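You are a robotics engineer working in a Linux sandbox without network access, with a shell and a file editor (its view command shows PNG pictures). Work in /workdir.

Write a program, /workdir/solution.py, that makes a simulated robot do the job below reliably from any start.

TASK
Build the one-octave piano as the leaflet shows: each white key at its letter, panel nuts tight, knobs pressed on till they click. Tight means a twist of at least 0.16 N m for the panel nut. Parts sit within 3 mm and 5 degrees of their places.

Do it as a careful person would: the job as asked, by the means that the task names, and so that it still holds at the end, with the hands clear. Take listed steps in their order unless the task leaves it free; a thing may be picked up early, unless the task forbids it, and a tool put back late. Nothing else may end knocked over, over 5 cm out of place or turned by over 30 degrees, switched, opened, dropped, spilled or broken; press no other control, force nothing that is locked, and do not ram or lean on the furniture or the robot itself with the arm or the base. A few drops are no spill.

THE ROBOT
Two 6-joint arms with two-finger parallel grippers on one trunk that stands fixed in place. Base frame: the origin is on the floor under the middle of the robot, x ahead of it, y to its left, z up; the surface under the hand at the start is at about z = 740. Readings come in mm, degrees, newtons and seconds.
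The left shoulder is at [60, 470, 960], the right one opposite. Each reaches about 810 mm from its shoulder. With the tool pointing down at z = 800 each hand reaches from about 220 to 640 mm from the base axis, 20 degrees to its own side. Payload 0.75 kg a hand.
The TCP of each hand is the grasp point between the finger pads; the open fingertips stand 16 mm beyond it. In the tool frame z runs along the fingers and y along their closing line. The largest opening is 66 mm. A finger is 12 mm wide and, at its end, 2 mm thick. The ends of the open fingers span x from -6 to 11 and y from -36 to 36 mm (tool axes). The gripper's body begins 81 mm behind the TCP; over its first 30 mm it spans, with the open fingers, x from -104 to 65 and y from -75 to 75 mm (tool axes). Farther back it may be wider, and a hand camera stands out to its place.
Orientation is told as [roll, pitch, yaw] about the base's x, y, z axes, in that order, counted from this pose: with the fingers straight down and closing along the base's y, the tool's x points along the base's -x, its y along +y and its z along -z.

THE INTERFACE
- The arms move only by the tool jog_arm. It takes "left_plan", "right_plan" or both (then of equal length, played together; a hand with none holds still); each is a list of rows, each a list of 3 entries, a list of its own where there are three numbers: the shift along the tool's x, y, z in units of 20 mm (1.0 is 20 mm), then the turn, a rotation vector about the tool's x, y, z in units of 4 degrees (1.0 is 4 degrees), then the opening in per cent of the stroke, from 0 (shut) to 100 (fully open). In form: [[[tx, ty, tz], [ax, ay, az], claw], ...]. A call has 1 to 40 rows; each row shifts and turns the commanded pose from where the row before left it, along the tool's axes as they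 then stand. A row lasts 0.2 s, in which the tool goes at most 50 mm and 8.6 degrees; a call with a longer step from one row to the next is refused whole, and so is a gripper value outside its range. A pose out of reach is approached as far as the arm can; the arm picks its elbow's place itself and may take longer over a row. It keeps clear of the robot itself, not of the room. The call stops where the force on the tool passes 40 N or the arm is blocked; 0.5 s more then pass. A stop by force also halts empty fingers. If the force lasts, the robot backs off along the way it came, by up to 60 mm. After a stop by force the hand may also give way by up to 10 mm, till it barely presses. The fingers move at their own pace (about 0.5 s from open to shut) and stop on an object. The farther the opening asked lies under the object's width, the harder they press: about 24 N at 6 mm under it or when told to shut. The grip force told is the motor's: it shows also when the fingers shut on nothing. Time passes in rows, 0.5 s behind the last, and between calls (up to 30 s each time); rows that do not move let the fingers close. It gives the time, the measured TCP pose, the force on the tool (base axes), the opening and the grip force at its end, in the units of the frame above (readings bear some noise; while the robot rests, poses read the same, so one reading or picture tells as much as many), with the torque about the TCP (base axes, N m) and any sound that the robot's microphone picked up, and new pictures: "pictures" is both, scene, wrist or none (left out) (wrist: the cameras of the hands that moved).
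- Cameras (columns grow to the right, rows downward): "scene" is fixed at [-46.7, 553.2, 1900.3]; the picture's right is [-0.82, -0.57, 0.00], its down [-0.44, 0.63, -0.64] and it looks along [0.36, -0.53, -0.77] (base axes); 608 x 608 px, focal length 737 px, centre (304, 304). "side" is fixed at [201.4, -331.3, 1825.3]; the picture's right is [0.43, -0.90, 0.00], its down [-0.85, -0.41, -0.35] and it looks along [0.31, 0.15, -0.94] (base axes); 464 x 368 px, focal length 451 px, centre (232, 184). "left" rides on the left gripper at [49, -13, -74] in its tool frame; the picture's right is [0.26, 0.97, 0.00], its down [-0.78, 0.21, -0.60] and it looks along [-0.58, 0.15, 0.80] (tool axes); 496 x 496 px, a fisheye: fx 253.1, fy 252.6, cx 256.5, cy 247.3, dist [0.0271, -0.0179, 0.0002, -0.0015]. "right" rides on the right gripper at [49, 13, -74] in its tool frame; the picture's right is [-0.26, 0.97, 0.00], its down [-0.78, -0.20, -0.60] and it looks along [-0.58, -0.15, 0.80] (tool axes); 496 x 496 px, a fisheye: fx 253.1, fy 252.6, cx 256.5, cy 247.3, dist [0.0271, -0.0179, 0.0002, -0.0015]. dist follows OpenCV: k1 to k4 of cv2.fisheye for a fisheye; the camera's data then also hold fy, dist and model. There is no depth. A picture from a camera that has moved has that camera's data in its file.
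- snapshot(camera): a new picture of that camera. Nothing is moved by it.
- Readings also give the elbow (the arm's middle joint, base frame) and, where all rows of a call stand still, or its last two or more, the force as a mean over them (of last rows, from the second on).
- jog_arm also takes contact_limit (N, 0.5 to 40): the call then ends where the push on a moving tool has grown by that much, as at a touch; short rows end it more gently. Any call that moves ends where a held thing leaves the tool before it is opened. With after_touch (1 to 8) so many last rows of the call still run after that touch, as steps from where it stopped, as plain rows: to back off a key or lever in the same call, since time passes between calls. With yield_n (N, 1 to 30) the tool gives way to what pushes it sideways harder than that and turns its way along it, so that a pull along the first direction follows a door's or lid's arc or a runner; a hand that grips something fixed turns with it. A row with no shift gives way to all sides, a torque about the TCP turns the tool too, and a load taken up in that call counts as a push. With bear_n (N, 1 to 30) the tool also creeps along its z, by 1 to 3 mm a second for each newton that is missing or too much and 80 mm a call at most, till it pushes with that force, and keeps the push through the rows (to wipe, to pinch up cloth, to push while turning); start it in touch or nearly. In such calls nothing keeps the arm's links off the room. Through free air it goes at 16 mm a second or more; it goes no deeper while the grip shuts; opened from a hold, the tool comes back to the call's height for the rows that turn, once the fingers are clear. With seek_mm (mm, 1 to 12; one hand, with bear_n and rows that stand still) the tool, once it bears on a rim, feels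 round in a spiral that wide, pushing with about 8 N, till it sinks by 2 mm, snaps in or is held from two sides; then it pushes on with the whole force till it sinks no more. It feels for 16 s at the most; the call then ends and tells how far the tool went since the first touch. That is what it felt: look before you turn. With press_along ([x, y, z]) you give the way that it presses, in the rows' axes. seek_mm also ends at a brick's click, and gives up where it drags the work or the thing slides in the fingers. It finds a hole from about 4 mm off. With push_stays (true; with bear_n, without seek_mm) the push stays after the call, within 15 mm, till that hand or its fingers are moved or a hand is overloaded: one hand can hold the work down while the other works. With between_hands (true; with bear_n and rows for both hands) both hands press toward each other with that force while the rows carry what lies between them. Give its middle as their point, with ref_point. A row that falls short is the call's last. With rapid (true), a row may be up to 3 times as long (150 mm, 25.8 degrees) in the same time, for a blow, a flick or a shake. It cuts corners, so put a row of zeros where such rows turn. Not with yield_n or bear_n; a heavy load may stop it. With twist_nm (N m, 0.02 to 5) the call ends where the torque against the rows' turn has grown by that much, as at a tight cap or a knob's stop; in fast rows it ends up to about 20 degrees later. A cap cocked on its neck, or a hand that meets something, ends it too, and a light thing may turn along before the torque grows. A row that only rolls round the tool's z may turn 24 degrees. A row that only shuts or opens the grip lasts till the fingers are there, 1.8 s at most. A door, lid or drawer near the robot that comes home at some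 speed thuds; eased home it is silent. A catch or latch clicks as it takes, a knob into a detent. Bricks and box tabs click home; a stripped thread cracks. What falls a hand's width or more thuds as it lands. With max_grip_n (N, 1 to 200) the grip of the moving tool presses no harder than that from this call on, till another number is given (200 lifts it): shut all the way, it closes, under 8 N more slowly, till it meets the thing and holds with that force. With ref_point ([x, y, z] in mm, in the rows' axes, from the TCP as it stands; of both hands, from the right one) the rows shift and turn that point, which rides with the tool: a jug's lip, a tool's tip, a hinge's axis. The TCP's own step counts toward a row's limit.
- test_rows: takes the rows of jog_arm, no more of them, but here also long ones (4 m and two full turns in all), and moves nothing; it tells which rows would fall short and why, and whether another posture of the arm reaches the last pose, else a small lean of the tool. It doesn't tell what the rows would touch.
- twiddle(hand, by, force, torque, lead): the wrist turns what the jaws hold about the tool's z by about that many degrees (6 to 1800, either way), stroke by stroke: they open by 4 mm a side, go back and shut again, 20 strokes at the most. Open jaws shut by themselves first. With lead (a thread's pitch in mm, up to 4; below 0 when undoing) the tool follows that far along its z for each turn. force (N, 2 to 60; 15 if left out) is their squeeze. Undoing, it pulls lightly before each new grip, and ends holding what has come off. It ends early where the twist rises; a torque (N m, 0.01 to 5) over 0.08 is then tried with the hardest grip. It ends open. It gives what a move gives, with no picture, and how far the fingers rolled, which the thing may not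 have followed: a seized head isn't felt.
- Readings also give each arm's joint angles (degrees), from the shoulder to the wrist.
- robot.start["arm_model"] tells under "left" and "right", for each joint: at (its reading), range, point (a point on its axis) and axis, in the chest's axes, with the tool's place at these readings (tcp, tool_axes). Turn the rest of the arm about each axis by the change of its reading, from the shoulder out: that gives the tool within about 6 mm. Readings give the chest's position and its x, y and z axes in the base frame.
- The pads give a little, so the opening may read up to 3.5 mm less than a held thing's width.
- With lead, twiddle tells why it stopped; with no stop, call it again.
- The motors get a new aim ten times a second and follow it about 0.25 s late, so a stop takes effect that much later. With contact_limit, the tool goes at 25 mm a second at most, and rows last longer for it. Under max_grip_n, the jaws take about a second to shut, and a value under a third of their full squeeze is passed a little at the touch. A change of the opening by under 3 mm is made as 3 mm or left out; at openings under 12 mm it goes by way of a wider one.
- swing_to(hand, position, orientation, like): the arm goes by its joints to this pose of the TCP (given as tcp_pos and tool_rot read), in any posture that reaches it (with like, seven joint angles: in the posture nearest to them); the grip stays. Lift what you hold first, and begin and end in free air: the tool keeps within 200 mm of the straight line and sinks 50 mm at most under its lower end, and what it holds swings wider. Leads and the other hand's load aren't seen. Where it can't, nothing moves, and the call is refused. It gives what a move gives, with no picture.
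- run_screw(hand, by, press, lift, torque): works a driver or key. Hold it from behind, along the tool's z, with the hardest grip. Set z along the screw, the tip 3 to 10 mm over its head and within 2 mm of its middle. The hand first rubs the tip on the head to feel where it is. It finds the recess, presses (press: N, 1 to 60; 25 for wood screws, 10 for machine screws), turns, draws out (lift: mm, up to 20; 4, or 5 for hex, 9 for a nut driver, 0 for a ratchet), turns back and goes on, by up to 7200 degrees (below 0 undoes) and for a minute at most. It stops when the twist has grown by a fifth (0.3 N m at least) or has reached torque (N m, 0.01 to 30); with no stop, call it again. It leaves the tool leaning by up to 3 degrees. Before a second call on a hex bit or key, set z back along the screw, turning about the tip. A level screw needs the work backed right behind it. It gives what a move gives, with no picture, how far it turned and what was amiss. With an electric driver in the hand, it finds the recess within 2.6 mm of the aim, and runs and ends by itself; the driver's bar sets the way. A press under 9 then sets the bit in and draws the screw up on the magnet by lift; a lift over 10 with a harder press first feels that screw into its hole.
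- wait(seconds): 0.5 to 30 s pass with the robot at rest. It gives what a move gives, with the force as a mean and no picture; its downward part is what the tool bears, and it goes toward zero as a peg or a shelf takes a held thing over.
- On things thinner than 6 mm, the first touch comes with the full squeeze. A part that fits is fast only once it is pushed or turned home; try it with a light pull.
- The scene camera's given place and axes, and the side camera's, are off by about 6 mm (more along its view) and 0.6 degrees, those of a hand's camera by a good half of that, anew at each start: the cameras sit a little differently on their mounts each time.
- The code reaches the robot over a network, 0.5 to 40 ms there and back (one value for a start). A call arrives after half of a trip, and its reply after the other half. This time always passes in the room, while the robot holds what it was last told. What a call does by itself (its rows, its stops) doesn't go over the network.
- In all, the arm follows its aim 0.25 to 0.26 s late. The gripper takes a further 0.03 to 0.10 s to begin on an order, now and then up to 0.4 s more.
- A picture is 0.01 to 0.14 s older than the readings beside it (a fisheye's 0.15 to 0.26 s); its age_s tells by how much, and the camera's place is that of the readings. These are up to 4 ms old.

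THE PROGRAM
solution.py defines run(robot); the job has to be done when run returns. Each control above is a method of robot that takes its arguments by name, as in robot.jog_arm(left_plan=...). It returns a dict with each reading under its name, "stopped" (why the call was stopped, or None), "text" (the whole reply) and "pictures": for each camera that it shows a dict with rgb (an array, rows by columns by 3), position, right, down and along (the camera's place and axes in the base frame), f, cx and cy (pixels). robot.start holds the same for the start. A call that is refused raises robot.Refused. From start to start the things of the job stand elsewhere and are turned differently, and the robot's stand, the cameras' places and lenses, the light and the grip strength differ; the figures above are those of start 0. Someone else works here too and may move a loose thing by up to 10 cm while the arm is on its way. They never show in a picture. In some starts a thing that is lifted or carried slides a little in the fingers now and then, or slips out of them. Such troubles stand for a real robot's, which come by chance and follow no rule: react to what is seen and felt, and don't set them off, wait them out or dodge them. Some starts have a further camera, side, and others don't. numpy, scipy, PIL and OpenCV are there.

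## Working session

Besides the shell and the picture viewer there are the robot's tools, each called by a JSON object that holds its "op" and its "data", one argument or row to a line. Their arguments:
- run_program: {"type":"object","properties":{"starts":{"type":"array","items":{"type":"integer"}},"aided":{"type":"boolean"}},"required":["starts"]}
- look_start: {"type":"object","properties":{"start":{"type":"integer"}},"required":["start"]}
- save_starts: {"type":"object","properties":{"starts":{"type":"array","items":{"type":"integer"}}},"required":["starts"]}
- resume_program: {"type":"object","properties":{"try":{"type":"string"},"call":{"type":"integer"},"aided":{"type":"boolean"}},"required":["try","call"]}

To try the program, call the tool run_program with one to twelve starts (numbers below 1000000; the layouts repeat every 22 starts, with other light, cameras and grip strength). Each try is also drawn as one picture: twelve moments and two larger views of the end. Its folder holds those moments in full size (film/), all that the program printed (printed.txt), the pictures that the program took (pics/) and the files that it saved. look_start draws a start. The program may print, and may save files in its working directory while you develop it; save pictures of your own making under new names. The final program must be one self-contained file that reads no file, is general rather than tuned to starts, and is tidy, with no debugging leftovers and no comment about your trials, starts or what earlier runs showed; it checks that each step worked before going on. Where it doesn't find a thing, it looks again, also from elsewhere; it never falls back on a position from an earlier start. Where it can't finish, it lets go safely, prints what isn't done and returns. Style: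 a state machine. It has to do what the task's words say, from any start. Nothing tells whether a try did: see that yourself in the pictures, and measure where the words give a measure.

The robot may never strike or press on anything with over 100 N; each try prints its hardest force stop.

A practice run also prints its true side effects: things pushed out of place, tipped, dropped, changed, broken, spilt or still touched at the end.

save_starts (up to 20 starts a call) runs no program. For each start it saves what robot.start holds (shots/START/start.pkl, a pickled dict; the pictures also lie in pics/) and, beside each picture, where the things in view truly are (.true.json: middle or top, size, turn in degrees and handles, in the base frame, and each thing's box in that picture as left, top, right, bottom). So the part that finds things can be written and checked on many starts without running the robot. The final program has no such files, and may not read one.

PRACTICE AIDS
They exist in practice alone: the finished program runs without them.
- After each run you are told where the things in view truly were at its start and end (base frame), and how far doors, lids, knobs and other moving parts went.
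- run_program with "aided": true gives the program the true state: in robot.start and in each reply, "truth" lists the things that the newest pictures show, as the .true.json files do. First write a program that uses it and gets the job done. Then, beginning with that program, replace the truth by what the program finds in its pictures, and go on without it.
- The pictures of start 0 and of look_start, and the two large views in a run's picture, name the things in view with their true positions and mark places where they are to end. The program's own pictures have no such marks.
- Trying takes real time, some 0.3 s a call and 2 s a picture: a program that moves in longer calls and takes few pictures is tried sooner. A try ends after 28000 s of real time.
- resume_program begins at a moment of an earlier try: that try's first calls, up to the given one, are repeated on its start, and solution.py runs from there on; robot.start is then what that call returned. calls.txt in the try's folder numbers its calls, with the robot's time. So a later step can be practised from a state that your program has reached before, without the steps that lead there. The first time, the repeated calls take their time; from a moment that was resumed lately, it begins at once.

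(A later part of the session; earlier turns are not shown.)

```bash
cd /workdir; cat lib/00_head.py lib/50_arm.py
```

```text
"""Build the one-octave piano with two soft arms, steered by the hand cameras.

The program knows the shapes of the kit.  It finds them in the pictures of the hands, keeps
their poses and the errors of the arms in one Kalman filter, and closes every grasp and every
fit by looking again.  Lengths are mm and angles degrees; poses are 4 x 4 matrices.
"""
import contextlib
import enum
import functools
import itertools
import math
import re
from collections import Counter, namedtuple

import cv2
import numpy as np
from numpy.lib.stride_tricks import sliding_window_view
from scipy.linalg import block_diag
from scipy.ndimage import gaussian_filter1d, uniform_filter1d
from scipy.optimize import least_squares, linear_sum_assignment
from scipy.spatial.transform import Rotation

TABLE_Z = 740.0


# ---------------------------------------------------------------- poses

def frame(R=None, p=(0, 0, 0)):
    T = np.eye(4)
    if R is not None:
        T[:3, :3] = R
    T[:3, 3] = p
    return T


def shift(x=0.0, y=0.0, z=0.0):
    return frame(None, (x, y, z))


def turn(axis, angle):
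    c, s = math.cos(math.radians(angle)), math.sin(math.radians(angle))
    i, j = (axis + 1) % 3, (axis + 2) % 3
    T = np.eye(4)
    T[i, i], T[i, j], T[j, i], T[j, j] = c, -s, s, c
    return T


def inv(T):
    return frame(T[:3, :3].T, -T[:3, :3].T @ T[:3, 3])


def apply(T, X):
    return np.asarray(X) @ T[:3, :3].T + T[:3, 3]


def twist(v):
    """The pose of a shift and a rotation vector."""
    return frame(cv2.Rodrigues(np.radians(np.array(v[3:], float)))[0], v[:3])


def untwist(T):
    return np.concatenate([T[:3, 3], Rotation.from_matrix(T[:3, :3]).as_rotvec(degrees=True)])


def adjoint(T):
    """Turns a small twist of the frame T into the same motion of the frame that T is given in."""
    R, A = T[:3, :3], np.zeros((6, 6))
    A[:3, :3] = A[3:, 3:] = R
    A[:3, 3:] = np.radians(np.cross(T[:3, 3], R.T).T)
    return A


def on_table(x, y, yaw, z=0.0):
    return shift(x, y, TABLE_Z + z) @ turn(2, yaw)


def yaw_of(T):
    return math.degrees(math.atan2(T[1, 0], T[0, 0]))


def tilt_of(T):
    return math.degrees(math.acos(np.clip(T[2, 2], -1, 1)))


def norm(v, axis=-1):
    return np.linalg.norm(v, axis=axis)


def first(row):
    return row[0]


DOWN = turn(1, 180)


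# ---------------------------------------------------------------- moving an arm

TIP = np.array([3.7, 0.0, 16.0])


class Trouble(Exception):
    """A step did not work."""


@contextlib.contextmanager
def reported():
    """Tell of a trouble and go on."""
    try:
        yield
    except Trouble as trouble:
        print(trouble)


def line(side, start, end, step):
    """Poses on the straight way between two tool poses, rolling the way round that the wrist can."""
    lean = Rotation.align_vectors([end[:3, 2]], [start[:3, 2]])[0].as_rotvec(degrees=True)
    change, roll = inverse(side, end) - inverse(side, start), yaw_of(inv(twist(np.r_[0, 0, 0, lean]) @ start) @ end)
    roll += 360 * round((change[5] - change[0] - roll) / 360)
    n = int(max(norm(end[:3, 3] - start[:3, 3]) / step, math.hypot(roll, norm(lean)) / min(5.0, step / 3))) + 1
    return [frame((twist(np.r_[0, 0, 0, u * lean]) @ start @ turn(2, u * roll))[:3, :3], start[:3, 3] + u * (end[:3, 3] - start[:3, 3]))
            for u in np.arange(1, n + 1) / n]


def angles_of(T):
    return Rotation.from_matrix((T @ DOWN)[:3, :3]).as_euler('xyz', degrees=True)


def pose_from(position, angles):
    return frame(Rotation.from_euler('xyz', angles, degrees=True).as_matrix(), position) @ DOWN


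def on_grid(T):
    """A pose as coarse as the robot keeps its command."""
    return pose_from(T[:3, 3].round(1), angles_of(T).round(2))


class Arm:
    """Drives one soft arm to true poses.  It aims beyond each joint's sag and friction, and learns both."""
    FULL_GAP = 66.0
    ROCK = np.array([0.6, 0.7, 0.0])
    STIFFNESS = 3750.0
    SAG, SAG_RANGE = np.array([0.0, -1.2, -0.45, 0.0, 0.0, 0.0]), np.array([0.12, 0.5, 0.35, 0.25, 0.3, 0.25])
    FRICTION = np.array([0.15, 0.88, 0.43, 0.1, 0.1, 0.1])

    def __init__(self, robot, world, side):
        self.robot, self.world, self.side, self.hand = robot, world, side, world.hands[side]
        self.sag, self.friction = self.SAG, self.FRICTION
        self.opening, self.reply, self.doubt, self.clicks = self.FULL_GAP, robot.start, 1.0, 0
        self.aim, self.aim_known, self.rows_sent = self.reading(robot.start, side), False, 0

    @staticmethod
    def reading(reply, side):
        return pose_from(reply[side + '_tcp_pos'], reply[side + '_tool_rot'])

    @property
    def pose(self):
        return self.hand.pose

    @property
    def gap(self):
        return self.reply[self.side + '_finger_gap']

    @property
    def thrust(self):
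        return self.reply[self.side + '_contact_force'][2]

    @property
    def torque(self):
        return -self.reading(self.reply, self.side)[:3, 2] @ self.reply[self.side + '_ft_torque']

    def call(self, control, **arguments):
        try:
            self.reply = getattr(self.robot, control)(**arguments)
        except self.robot.Refused as refusal:
            raise Trouble(f'the robot refused a move ({refusal})') from refusal
        self.clicks += bool(re.search('heard:.*(snap|click)', self.reply['text']))
        self.world.moved(self.hand, inverse(self.side, self.reading(self.reply, self.side)))
        return self.reply

    def regain_aim(self):
        """Command a pose outright, where the hand stands; this also clears what rounding has added up."""
        self.aim, self.aim_known, self.rows_sent = on_grid(forward(self.side, self.hand.q + self.sag)), True, 0
        self.call('swing_to', hand=self.side, position=self.aim[:3, 3].tolist(), orientation=angles_of(self.aim).tolist(),
                  like=list(self.reply[self.side + '_joint angles']))

    def row(self, step=np.zeros(6)):
        step = np.r_[step[:3].round(1), step[3:].round(2)]
        self.aim, self.rows_sent = on_grid(self.aim @ twist(step)), self.rows_sent + step.any()
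        return [(step[:3] / 20).tolist(), (step[3:] / 4).tolist(), 100 * float(min(self.opening / self.FULL_GAP, 1))]

    def send(self, aims, rest, picture=False, **options):
        """Play commanded poses as rows, and some rows of rest; True if they all ran."""
        rows = []
        for aim in aims:
            step = untwist(inv(self.aim) @ aim)
            for left in range(int(max(norm(step[:3]) / 48, norm(step[3:]) / 8.3)) + 1, 0, -1):
                rows.append(self.row(untwist(inv(self.aim) @ aim) / left))
        return self.play(rows + [self.row()] * rest, picture, **options)

    def play(self, rows, picture=False, **options):
        while rows:
            batch, rows = rows[:40], rows[40:]
            self.call('jog_arm', **{self.side + '_plan': batch}, pictures='wrist' if picture and not rows else 'none', **options)
            if self.reply['stopped']:
                self.aim, self.aim_known = on_grid(forward(self.side, self.hand.q + self.sag)), False
                return False
        return True

    def roll_to(self, angle, pace, sink=0.0, picture=False, **options):
        """Turn the last joint alone, by so many degrees a row, sinking by so many mm a turn; True if it got there."""
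        by = angle - self.hand.q[5]
        n = int(abs(by) / pace) + 1
        rows = [self.row(np.array([0, 0, sink / 360, 0, 0, 1]) * by / n) for _ in range(n)]
        return self.play(rows + [self.row()] * picture, picture, **options)

    def follow(self, poses, picture=False, free=True):
        """Lead the tool through true poses.  In free air, where it comes to rest teaches sag and friction."""
        q = np.vstack([self.hand.q, self.hand.readings_for(np.array(poses))])
        way = np.clip((q[1:] - q[np.maximum(np.arange(len(poses)) - 1, 0)]) / 0.04, -1, 1)
        aims = [forward(self.side, v) for v in q[1:] + self.sag + way * self.friction]
        if not self.send(aims, 2 if picture else 1, picture):
            raise Trouble(f'the {self.side} arm was stopped ({self.reply["stopped"]})')
        self.doubt = min(self.doubt + 0.15 + np.abs(q[-1] - q[0])[:3].sum() / 20, 1.5)
        self.aim_known &= bool(q[:, 2].min() > 18 and not (free and np.abs(q[-1] - self.hand.q).max() > 2.2))
        if free and self.thrust > 22:
            raise Trouble(f'the {self.side} hand has met something')
        if free and self.aim_known and self.thrust < 8:
            steady = np.abs(q[-1] - q[max(len(q) - 3, 0)])[:3].min() > 0.1 and len(poses) < 4
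            gain = self.doubt / (self.doubt + 1) if steady else 0.25
            short = gain * np.clip(q[-1] - self.hand.q, -0.6, 0.6) * (np.abs(way[-1]) > 0.9)
            self.doubt *= 1 - gain * steady
            self.sag = np.clip(self.sag + 0.7 * short, self.SAG - self.SAG_RANGE, self.SAG + self.SAG_RANGE)
            self.friction = np.clip(self.friction + 0.3 * short * way[-1], 0.6 * self.FRICTION, 1.45 * self.FRICTION)

    def move(self, *goals, step=20.0, picture=False, free=True):
        """Go straight from goal to goal, slowing down before the last."""
        poses = [self.pose]
        for goal in goals:
            poses += line(self.side, poses[-1], goal, step)
        last = untwist(inv(poses[-1]) @ poses[-2])
        if norm(last[:3]) > 5 or norm(last[3:]) > 1.5:
            poses[-1:-1] = [poses[-1] @ twist(u * last) for u in (0.35, 0.08)]
        self.follow(poses[1:], picture, free)

    def rocked(self, pose, notches, point=TIP):
        """A pose tipped about a point of the tool.  One notch more at each step keeps every joint turning, so that none sticks."""
        pivot = apply(pose, point)
        return shift(*pivot) @ twist(np.r_[0, 0, 0, turn(2, self.hand.q[0])[:3, :3] @ self.ROCK * notches]) @ shift(*-pivot) @ pose

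    def step_to(self, goal, picture=False, free=True):
        """A short, exact move."""
        self.follow([self.pose @ twist(0.55 * untwist(inv(self.pose) @ goal)), goal], picture, free)

    def push(self, pose, force):
        """Bear straight down on what the tool meets at this pose, by aiming each joint beyond it."""
        q = self.hand.readings_for(pose)
        levers = np.degrees((pose[:3, :3] @ jacobian(self.side, q)[:3])[2])
        return self.send([forward(self.side, q + self.sag - levers * force / self.STIFFNESS)], 3)

    def miss(self, goal, points=TIP):
        """How far these points of the tool lie from where the goal has them."""
        return apply(self.pose, points) - apply(goal, points)

    def set_opening(self, opening, picture=False):
        self.opening = opening
        self.send([], 6, picture)

    def picture(self):
        """The newest picture of this hand."""
        reply = self.reply if self.side in self.reply['pictures'] else self.robot.snapshot(camera=self.side)
        return reply['pictures'][self.side]
```

```bash
cd /workdir; cat lib/40_world.py
```

```text
# ---------------------------------------------------------------- what is where

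JOINT_DOUBT = np.array([0.6, 0.7, 0.7, 2.8, 2.8, 3.5])
STAND_DOUBT = np.array([4.5, 4.5, 3.0, 0.35, 0.35, 0.0])
POSTURE_DOUBT = np.array([0.7, 0.7, 0.9, 0.22, 0.22, 0.12])
READING_DOUBT = np.array([0.15, 0.15, 0.12, 0.05, 0.05, 0.05])
GRIPPED, SLIDING = np.array([0.8, 0.15, 0.7, 0.35, 1.0, 0.3]), np.array([2.5, 0.25, 2.5, 0.5, 5.0, 0.4])
LEVEL = np.diag([1, 1, 0, 0, 0, 1])


class Hand:
    """The true pose of a tool: the readings with steady errors of stand and joints, and a rest that changes with posture."""

    def __init__(self, side, slot, q):
        self.side, self.slot, self.q = side, slice(slot, slot + 18), q
        self.errors, self.mount, self.parent, self.anchored = np.zeros((3, 6)), None, None, False
        self.shoulder = shift(*SHOULDER[side])

    @property
    def stand(self):
        return self.shoulder @ twist(self.errors[0]) @ inv(self.shoulder)

    @property
    def pose(self):
        return self.stand @ forward(self.side, self.q + self.errors[1]) @ twist(self.errors[2])

    @property
    def camera(self):
        return self.pose @ self.mount

    def readings_for(self, T):
        return inverse(self.side, inv(self.stand) @ T @ inv(twist(self.errors[2]))) - self.errors[1]

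    def freedom(self):
        return np.hstack([adjoint(inv(self.pose) @ self.shoulder), jacobian(self.side, self.q + self.errors[1]), np.eye(6)])

    def correct(self, change):
        self.errors = self.errors + change.reshape(3, 6)


class Thing:
    """A piece of the kit, with its pose on the table, in a hand or in the case."""

    def __init__(self, part, slot):
        self.part, self.slot = part, slice(slot, slot + 6)
        self.parent, self.local, self.found, self.tumbled = None, None, False, False
        self.agreement, self.edges, self.misses = 0.0, 0.0, 0
        self.letters, self.nearest = np.zeros(len(WHITES)), np.inf

    @property
    def shape(self):
        return self.part.shape

    @property
    def pose(self):
        return self.local if self.parent is None else self.parent.pose @ self.local

    @property
    def level(self):
        """A frame in the thing's middle that has the axes of the base."""
        return frame(self.pose[:3, :3].T, self.shape.middle)

    @property
    def least_edges(self):
        return 6 if self.shape.round else 100 if self.part is CASE else 0.3 * self.shape.radius

    @property
    def recognised(self):
        return self.part.kind != 'white' or (self.nearest < 200 and WHITES[self.letters.argmax()] is self.part)

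    def freedom(self):
        return np.eye(6)

    def correct(self, change):
        if self.local is not None:
            self.local = self.local @ twist(change)


class World:
    """One Kalman filter over the errors of both arms and the poses of all things."""

    def __init__(self, joints):
        self.hands = {side: Hand(side, 18 * i, q) for i, (side, q) in enumerate(joints.items())}
        self.things = [Thing(part, 36 + 6 * i) for i, part in enumerate([CASE, *LEAFLET])]
        self.case = self.things[0]
        self.nodes = [*self.hands.values(), *self.things]
        self.P = np.diag(np.r_[np.tile(np.r_[STAND_DOUBT, JOINT_DOUBT, POSTURE_DOUBT], 2), np.zeros(6 * len(self.things))] ** 2)
        self.fixtures, self.front, self.case_at_first = {}, 0.0, None

    def thing(self, part):
        return next(t for t in self.things if t.part is part)

    def loose(self):
        return [t for t in self.things[1:] if t.found and t.parent is None]

    def family(self, thing):
        """A thing and all that sits in it."""
        return [t for t in self.things if thing in (t, t.parent)]

    def shape_of(self, thing):
        return assembled(tuple(t.part for t in self.family(thing)[1:])) if thing is self.case else thing.shape

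    def obstacles(self, without=()):
        """Shapes and poses of all that a hand must not touch."""
        things = [t for t in self.things if t.found and t not in without]
        pins = [(PINS, self.case.pose)] if self.case in things else []
        return [(t.shape, t.pose) for t in things] + pins + [f for f in self.fixtures.items() if f[0] not in without]

    def note_fixtures(self):
        """Where the parts first lay tells where the table reaches and where battens and leaflet stand."""
        panel, case = self.thing(PANEL), self.case.pose
        if not self.front:
            self.case_at_first = case
            self.fixtures[LEAFLET_STAND] = on_table(case[0, 3] + CASE.shape.hi[1] + 35, case[1, 3], 0)
            self.front = min(apply(t.pose, t.shape.edges[:, :3])[:, 0].min() for t in self.things if t.found) + 5
        if panel.found and BATTENS not in self.fixtures:
            self.fixtures[BATTENS] = panel.pose

    def may_lie(self, shape, pose):
        """False for what is seen off the table's front, or on the leaflet behind the case."""
        x, y = (pose - (self.case_at_first if self.front else self.case.pose))[:2, 3]
        return apply(pose, shape.edges[:, :3])[:, 0].min() > self.front - 45 and (x < 100 or abs(y) > 170)

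    # ---- the filter

    def sway(self, node):
        """How the state's errors move a hand or thing, as a twist of the base frame."""
        S = np.zeros((6, len(self.P)))
        while node is not None:
            S[:, node.slot] = adjoint(node.pose) @ node.freedom()
            node = node.parent
        return S

    def relative(self, thing, other_sway):
        return adjoint(inv(thing.pose)) @ (self.sway(thing) - other_sway)

    def correct(self, change):
        for node in self.nodes:
            node.correct(change[node.slot])

    def save(self):
        return self.P.copy(), [dict(vars(node)) for node in self.nodes]

    def restore(self, saved):
        self.P = saved[0].copy()
        for node, fields in zip(self.nodes, saved[1]):
            vars(node).update(fields)

    def gain(self, H, information):
        return self.P @ H.T @ np.linalg.inv(np.eye(len(H)) + information @ H @ self.P @ H.T)

    def shrink(self, H, information):
        self.P = self.P - self.gain(H, information) @ information @ H @ self.P
        self.P = (self.P + self.P.T) / 2

    def loosen(self, thing, sigma, about=np.eye(4)):
        """A thing may have moved by sigma, in the axes of a frame that is given in its own."""
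        A = adjoint(about) * sigma
        self.P[thing.slot, thing.slot] += A @ A.T

    def put(self, thing, pose, sigma, parent=None):
        """Forget what was known of a thing's pose and begin anew."""
        self.P[thing.slot, :] = self.P[:, thing.slot] = 0
        thing.parent, thing.local = parent, pose if parent is None else inv(parent.pose) @ pose
        for t in self.family(thing):
            t.found, t.misses = True, 0
        self.loosen(thing, sigma)

    def sight(self, hand, thing, pose, sigma):
        """A thing is seen lying at this pose; its place on the table shares the errors of the hand that sees it."""
        self.put(thing, pose, np.zeros(6))
        here, A = shift(*pose[:3, 3]), np.eye(len(self.P))
        A[thing.slot] = adjoint(inv(pose) @ here) @ LEVEL @ adjoint(inv(here)) @ self.sway(hand)
        self.P = A @ self.P @ A.T
        self.loosen(thing, sigma)

    def lose(self, thing):
        """A thing is no longer where it was; its pose stays as the place to begin the search."""
        thing.parent, thing.local = None, thing.pose
        for t in self.family(thing):
            t.found = False

    def attach(self, thing, parent):
        """From now on the thing moves with this hand or thing, or lies still."""
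        A = np.eye(len(self.P))
        A[thing.slot] = self.relative(thing, self.sway(parent))
        self.P = A @ self.P @ A.T
        thing.parent, thing.local = parent, thing.pose if parent is None else inv(parent.pose) @ thing.pose

    def moved(self, hand, q):
        step = untwist(inv(forward(hand.side, hand.q)) @ forward(hand.side, q))
        keep, rest = math.exp(-norm(step[:3]) / 120 - norm(step[3:]) / 30), slice(hand.slot.stop - 6, hand.slot.stop)
        hand.q, hand.errors = q, hand.errors * [[1], [1], [keep]]
        self.P[rest, :] *= keep
        self.P[:, rest] *= keep
        self.P[rest, rest] += np.diag((1 - keep ** 2) * POSTURE_DOUBT ** 2 + READING_DOUBT ** 2)

    # ---- pictures

    def others(self, thing=None):
        without = self.family(thing) if thing else []
        return [(t.shape, t.pose) for t in self.things if t.found and t not in without]

    def look(self, hand, view, focus=None):
        """Take in a picture, catch up with what has slid, drop what has gone and seek what is missing."""
        if not hand.anchored:
            if not self.anchor(hand, view):
                return
        elif self.case.found or not self.find_case(hand, view):
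            self.observe(hand, view)
        changed = False
        for thing in self.things:
            if thing.parent is self.case and (thing is not focus or self.case.agreement < 0.4):
                continue
            if thing.found and thing.edges > thing.least_edges and thing.agreement < (0.5 if thing in (focus, self.case) else 0.3):
                changed |= self.catch_up(hand, view, thing, thing is focus)
            elif thing.edges > thing.least_edges:
                thing.misses = 0
        for thing in self.things:
            if thing.found and thing.parent is None and not thing.tumbled and (thing.agreement > 0.3 or thing is focus):
                changed |= self.read_letter(hand, view, thing, thing is focus and not thing.recognised)
        if self.search(hand, view) or changed:
            self.observe(hand, view)

    def anchor(self, hand, view):
        """Learn how a hand truly stands from a first clear sight of the case; True if that worked."""
        before = self.save()
        if self.case.found:
            good = self.observe(hand, view, 40) and self.case.agreement > 0.5 and self.case.edges > 120
        else:
            good = self.find_case(hand, view)
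        if not good:
            self.restore(before)
        hand.anchored = good
        return good

    def catch_up(self, hand, view, thing, urgent):
        """Seek a thing that the picture does not bear out, close to where it was; True if its state changed."""
        sigma, about = (5, 7, 0.3, 0.1, 0.1, 5) if thing.parent is None else (2, 2, 4, 5, 3, 2), np.eye(4)
        if thing.parent is hand:
            sigma, about = SLIDING, inv(thing.local) @ shift(*TIP)
        elif thing.tumbled:
            sigma, about = (4, 4, 0.7, 1.5, 1.5, 4), thing.level
        T, agreement, edges = fit([Shot(view, hand.camera)], self.shape_of(thing), thing.pose, sigma, self.others(thing), about)
        if agreement > max(0.5, thing.agreement + 0.15) and edges > thing.least_edges:
            self.put(thing, T, np.zeros(6), thing.parent)
            self.loosen(thing, np.multiply(sigma, 0.5), about)
            return True
        thing.misses += (thing.agreement < 0.3) * (2 if urgent else 1)
        if thing.misses >= 2 and thing.parent is None:
            self.lose(thing)
        return not thing.found

    def find_wall(self, views):
        """The dark joint between table and wall, from pictures with their cameras' poses."""
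        x, y = np.arange(330, 750, 5.0), np.arange(-800, -540, 2.0)
        valleys = []
        for view, camera in views:
            uv = view.project(apply(inv(camera), np.stack(np.broadcast_arrays(x[:, None], y, TABLE_Z), -1)))
            level = np.ma.array(np.log(view.colours(uv, 0.6).mean(2).clip(0) + 5), mask=~view.sees(uv))
            valleys.append(2 * level[:, 8:-8] - level[:, 16:] - level[:, :-16])
        depth = np.ma.median(np.ma.vstack(valleys), 0).filled(0)
        if depth.min() < -0.2:
            self.fixtures[WALL] = on_table(500, y[8 + depth.argmin()], 0)

    def observe(self, hand, view, guesses=14):
        """Take in a picture, from other guesses too if the camera's place is doubtful; True if the picture fits."""
        before, best, rng = self.save(), (-1.0, None), np.random.default_rng(0)
        guess, (variance, axes) = np.zeros(len(self.P)), np.linalg.eigh(self.P)
        for _ in range(guesses):
            quality, doubtful = self.refine(hand, view, guess)
            if not doubtful or quality > 0.62:
                return quality > 0.4
            best = max(best, (quality, self.save()), key=first)
            self.restore(before)
            guess = axes @ (np.sqrt(np.abs(variance)) * rng.normal(size=len(guess)))
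        if best[0] > 0.5:
            self.restore(best[1])
        return best[0] > 0.5

    def refine(self, hand, view, guess):
        """Fit all found things to a picture.  Give the share of edges that agree, and whether most began far off."""
        things, total, doubtful = [t for t in self.things if t.found], guess.copy(), None
        self.correct(guess)
        for t in self.things:
            t.agreement = t.edges = 0.0
        for (scale, reach), finer in zip((*STAGES, (1, 2.5)), (10, 4, 0, 0)):
            scene, sway, last = seen_from(hand.camera, [(t.shape, t.pose) for t in things]), self.sway(hand), reach < 3
            H = np.array([self.relative(t, sway) for t in things])
            distance = np.array([max(norm(apply(T, shape.middle)), 80) for shape, T in scene])
            variance = np.einsum('tij,tij->ti', H @ self.P, H) * [[1] * 3 + [math.radians(t.shape.radius) ** 2] * 3 for t in things]
            doubt = 2 * np.sqrt(np.abs(variance.sum(1))) * view.focal[0] / distance
            which = [i for i, t in enumerate(things) if doubt[i] >= finer and distance[i] < 520 and not (last and t.agreement < 0.3)]
            doubtful = doubt[distance < 520].min(initial=np.inf) > 10 if doubtful is None else doubtful
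            if not which:
                self.correct(-total * last)
                continue
            sure = [i for i, t in enumerate(things) if last or (t.parent is hand and scale <= 2)]
            probes = Probes(view, scene, which, scale, reach, sure)
            stack, change = H[which].reshape(-1, len(self.P)), np.zeros(len(self.P))
            for spread in spreads(scale, reach):
                found, w = probes.nearest((probes.slope * (H @ change)[probes.thing]).sum(1), spread)
                blocks = [self.evidence(probes, i, found, w / scale ** 2, distance[i]) for i in which]
                information = block_diag(*[b[:, :6] for b in blocks])
                pull = np.concatenate([b[:, 6] for b in blocks])
                change = self.gain(stack, information) @ (pull + information @ stack @ total) - total
            if last:
                self.shrink(stack, information)
            elif scale == 1:
                at = (probes.slope * (H @ change)[probes.thing]).sum(1)
                for i in which:
                    things[i].agreement, things[i].edges = probes.agreement(at, i)
            self.correct(change)
            total += change
        quality = self.pooled(things)[0]
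        self.case.agreement, self.case.edges = self.pooled(self.family(self.case))
        return quality, doubtful

    @staticmethod
    def pooled(things):
        edges = sum(t.edges for t in things)
        return sum(t.agreement * t.edges for t in things) / (edges + 10), edges

    @staticmethod
    def evidence(probes, i, found, w, distance):
        """Information matrix and pull of one thing's edges, held to what the shape's own errors allow."""
        mine = probes.thing == i
        J = probes.slope[mine]
        block = (J.T * w[mine]) @ np.c_[J, found[mine]] * 5 / (1 + probes.strength[mine].sum() / 30)
        floor = np.array([0.05 + 0.0015 * distance] * 3 + [0.08] * 3) ** 2
        return np.linalg.solve(np.eye(6) + block[:, :6] * floor, block)

    def find_case(self, hand, view):
        """Find the case in a picture whose camera is known only roughly; True if that worked."""
        before, top = self.save(), TopView(view, hand.camera, self.others(), 20 + len(self.family(self.case)) / 2)
        for (x, y, yaw), half in itertools.product(top.candidates(self.shape_of(self.case), 2, 0.3), (0, 180)):
            self.sight(hand, self.case, on_table(x, y, yaw + half), (12, 12, 0.05, 0.02, 0.02, 4))
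            if self.observe(hand, view) and self.case.agreement > 0.58 and self.case.edges > 150:
                return True
            self.restore(before)
        return False

    def search(self, hand, view):
        """Look through a picture for the things that are missing; True if any turned up."""
        news, tops, lost = False, {}, [t for t in self.things[1:] if not (t.found or t.tumbled) and t.parent is None]
        for kind in dict.fromkeys(t.part.kind for t in lost):
            missing = [t for t in lost if t.part.kind == kind]
            z, height = (BATTEN_HEIGHT, 22) if kind == 'panel' else (0, 10)
            if height not in tops:
                tops[height] = TopView(view, hand.camera, self.others(), height)
            for x, y, yaw in tops[height].candidates(missing[0].shape, len(missing) + 2):
                best = self.examine(Shot(view, hand.camera), missing[0].part, on_table(x, y, yaw, z)) if missing else None
                if best and best[0].kind == kind:
                    part, pose = best
                    thing = next((t for t in missing if t.part is part), missing[0])
                    missing.remove(thing)
                    self.sight(hand, thing, pose @ shift((tail_x(part) - tail_x(thing.part)) / 2), (3, 3, 0.05, 0.02, 0.02, 2))
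                    thing.letters, thing.nearest = np.zeros(len(WHITES)), np.inf
                    self.read_letter(hand, view, thing, True)
                    news, tops = True, {}
        return news

    def examine(self, shot, part, guess):
        """The part and pose that a place in the picture shows, or None."""
        others, best = self.others(), (0.0, None, None)
        variants = [WHITES[i] for i in (0, 1, 2, 7)] if part.kind == 'white' else [NUTS[0], *KNOBS] if part.shape.round else [part]
        for variant, half in itertools.product(variants, (0,) if part.shape.round else (0, 180)):
            shape, start = variant.shape, guess @ turn(2, half) @ shift(-0.7 * tail_x(variant))
            T, agreement, edges = fit([shot], shape, start, (5, 7, 0.5, 0.2, 0.2, 5), others)
            box = np.c_[shape.lo - 4, shape.hi + 4][:2].ravel()
            score = agreement + likeness(shot, [(shape, T), *others], T @ shift(z=min(shape.hi[2], 12)), box)
            if edges > 0.5 * shape.radius * 200 / norm((T - shot.camera)[:3, 3]) and score > best[0]:
                best = score, variant, T
        if best[0] < 1.2 or not self.may_lie(best[1].shape, best[2]):
            return None
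        return best[1], on_table(*best[2][:2, 3], yaw_of(best[2]), guess[2, 3] - TABLE_Z)

    def locate(self, shots, thing):
        """How well some pictures bear out a fallen part at its best pose, however it lies, and that pose."""
        shape, others, obstacles, rng = thing.shape, self.others(thing), self.obstacles([thing]), np.random.default_rng(0)
        half, (core, attitudes, sigma) = (shape.hi - shape.lo) / 2, ways_to_lie(shape)
        box = np.outer((math.hypot(half[0], half[2]) + 5, half[1] + 10), (-1, 1)).ravel()

        def tried(place, start, sigma):
            T, agreement, _ = fit(shots, shape, start, sigma, others, core)
            X, solids = apply(T, shape.edges[:, :3]), [(shape, T), *others]
            afloat = abs(min(clearance(X[None], obstacles, 20.0)[0], X[:, 2].min() - TABLE_Z))
            alike = np.mean(sorted(likeness(shot, solids, place, box) for shot in shots)[1:])
            hollow = max(likeness(shot, solids, T, (-5, 5, -5, 5)) for shot in shots) if thing.part in KNOBS else 0
            return agreement + alike + 0.4 * hollow - afloat / 20 - 0.15 * abs(math.sin(math.radians(2 * tilt_of(T)))), T, place

        places = [(merit - norm((place - thing.pose)[:2, 3]) / 300, place) for merit, place in stray_places(shots, others, shape, 6)
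                  if merit > 0.6 and self.may_lie(NUTS[0].shape, place)]
        found = [tried(place, place @ A @ inv(core), sigma) for _, place in sorted(places, key=first)[-2:] for A in attitudes]
        for kept in (12, 8, 5, 3):
            found = sorted(found, key=first)[-kept:]
            for i in list(range(len(found))) * (24 // kept):
                _, T, place = found[i]
                found[i] = max(found[i], tried(place, T @ core @ twist(rng.normal(0, sigma)) @ inv(core), 0.6 * sigma), key=first)
        return max(found, key=first, default=(0, None))[:2]

    def settle(self, hand, thing, pose):
        """A fallen part is seen at this pose.  It counts as tumbled unless it stands on the table as it should."""
        low, middle = apply(pose, thing.shape.edges[:, :3])[:, 2].min() - TABLE_Z, apply(pose, thing.shape.middle)
        thing.tumbled = tilt_of(pose) > (14 if thing.shape.round else 2.5) or low > 2.5
        if thing.shape.round:
            pose = pose @ turn(2, math.degrees(math.atan2(pose[2, 1], pose[2, 0])))
        self.sight(hand, thing, raised(pose, -low * (low < 2.5)) if thing.tumbled else on_table(*middle[:2], yaw_of(pose)), np.zeros(6))
        self.loosen(thing, np.array([1.5, 1.5, 0.7, 1.5, 1.5, 2]) * [1, 1, *[1 if thing.tumbled else 0.02] * 3, 1], thing.level)

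    def read_letter(self, hand, view, thing, urgent):
        """Weigh the letters that a loose white key may bear, and share them out anew; True if one was read."""
        T, shot = thing.pose, Shot(view, hand.camera)
        letter = apply(inv(shot.camera) @ T, [(x, y, KEY_HEIGHT) for x in (-6, 6) for y in (-57, -45)])
        distance = norm(letter.mean(0))
        if thing.part.kind != 'white' or (distance > 0.85 * thing.nearest and not urgent) or not view.sees(view.project(letter)).all():
            return False
        others, scores, poses = self.others(thing), [], {}
        for part in WHITES:
            start = T @ shift((tail_x(thing.part) - tail_x(part)) / 2)
            poses[part], agreement, _ = fit([shot], part.shape, start, (3, 1.5, 0.3, 0.1, 0.1, 2), others)
            scores.append(agreement + likeness(shot, [(part.shape, poses[part]), *others], poses[part] @ shift(z=KEY_HEIGHT), (-9, 9, -60, -42)))
        thing.letters = thing.letters + (np.array(scores) - max(scores)) * (200 / distance) ** 2
        thing.nearest = min(thing.nearest, distance)
        loose = [t for t in self.things if t.part.kind == 'white' and t.parent is None]
        parts = [t.part for t in loose]
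        votes = [[t.letters[WHITE_NAMES.index(p.name)] * (t.found or t.tumbled) for p in parts] for t in loose]
        for t, k in zip(loose, linear_sum_assignment(votes, maximize=True)[1]):
            if t is thing or (t.found and parts[k] is not t.part):
                t.local = t.local @ (inv(T) @ poses[parts[k]] if t is thing else shift((tail_x(t.part) - tail_x(parts[k])) / 2))
                self.loosen(t, (2, 0.5, 0, 0, 0, 1.5))
            t.part = parts[k]
        return True
```

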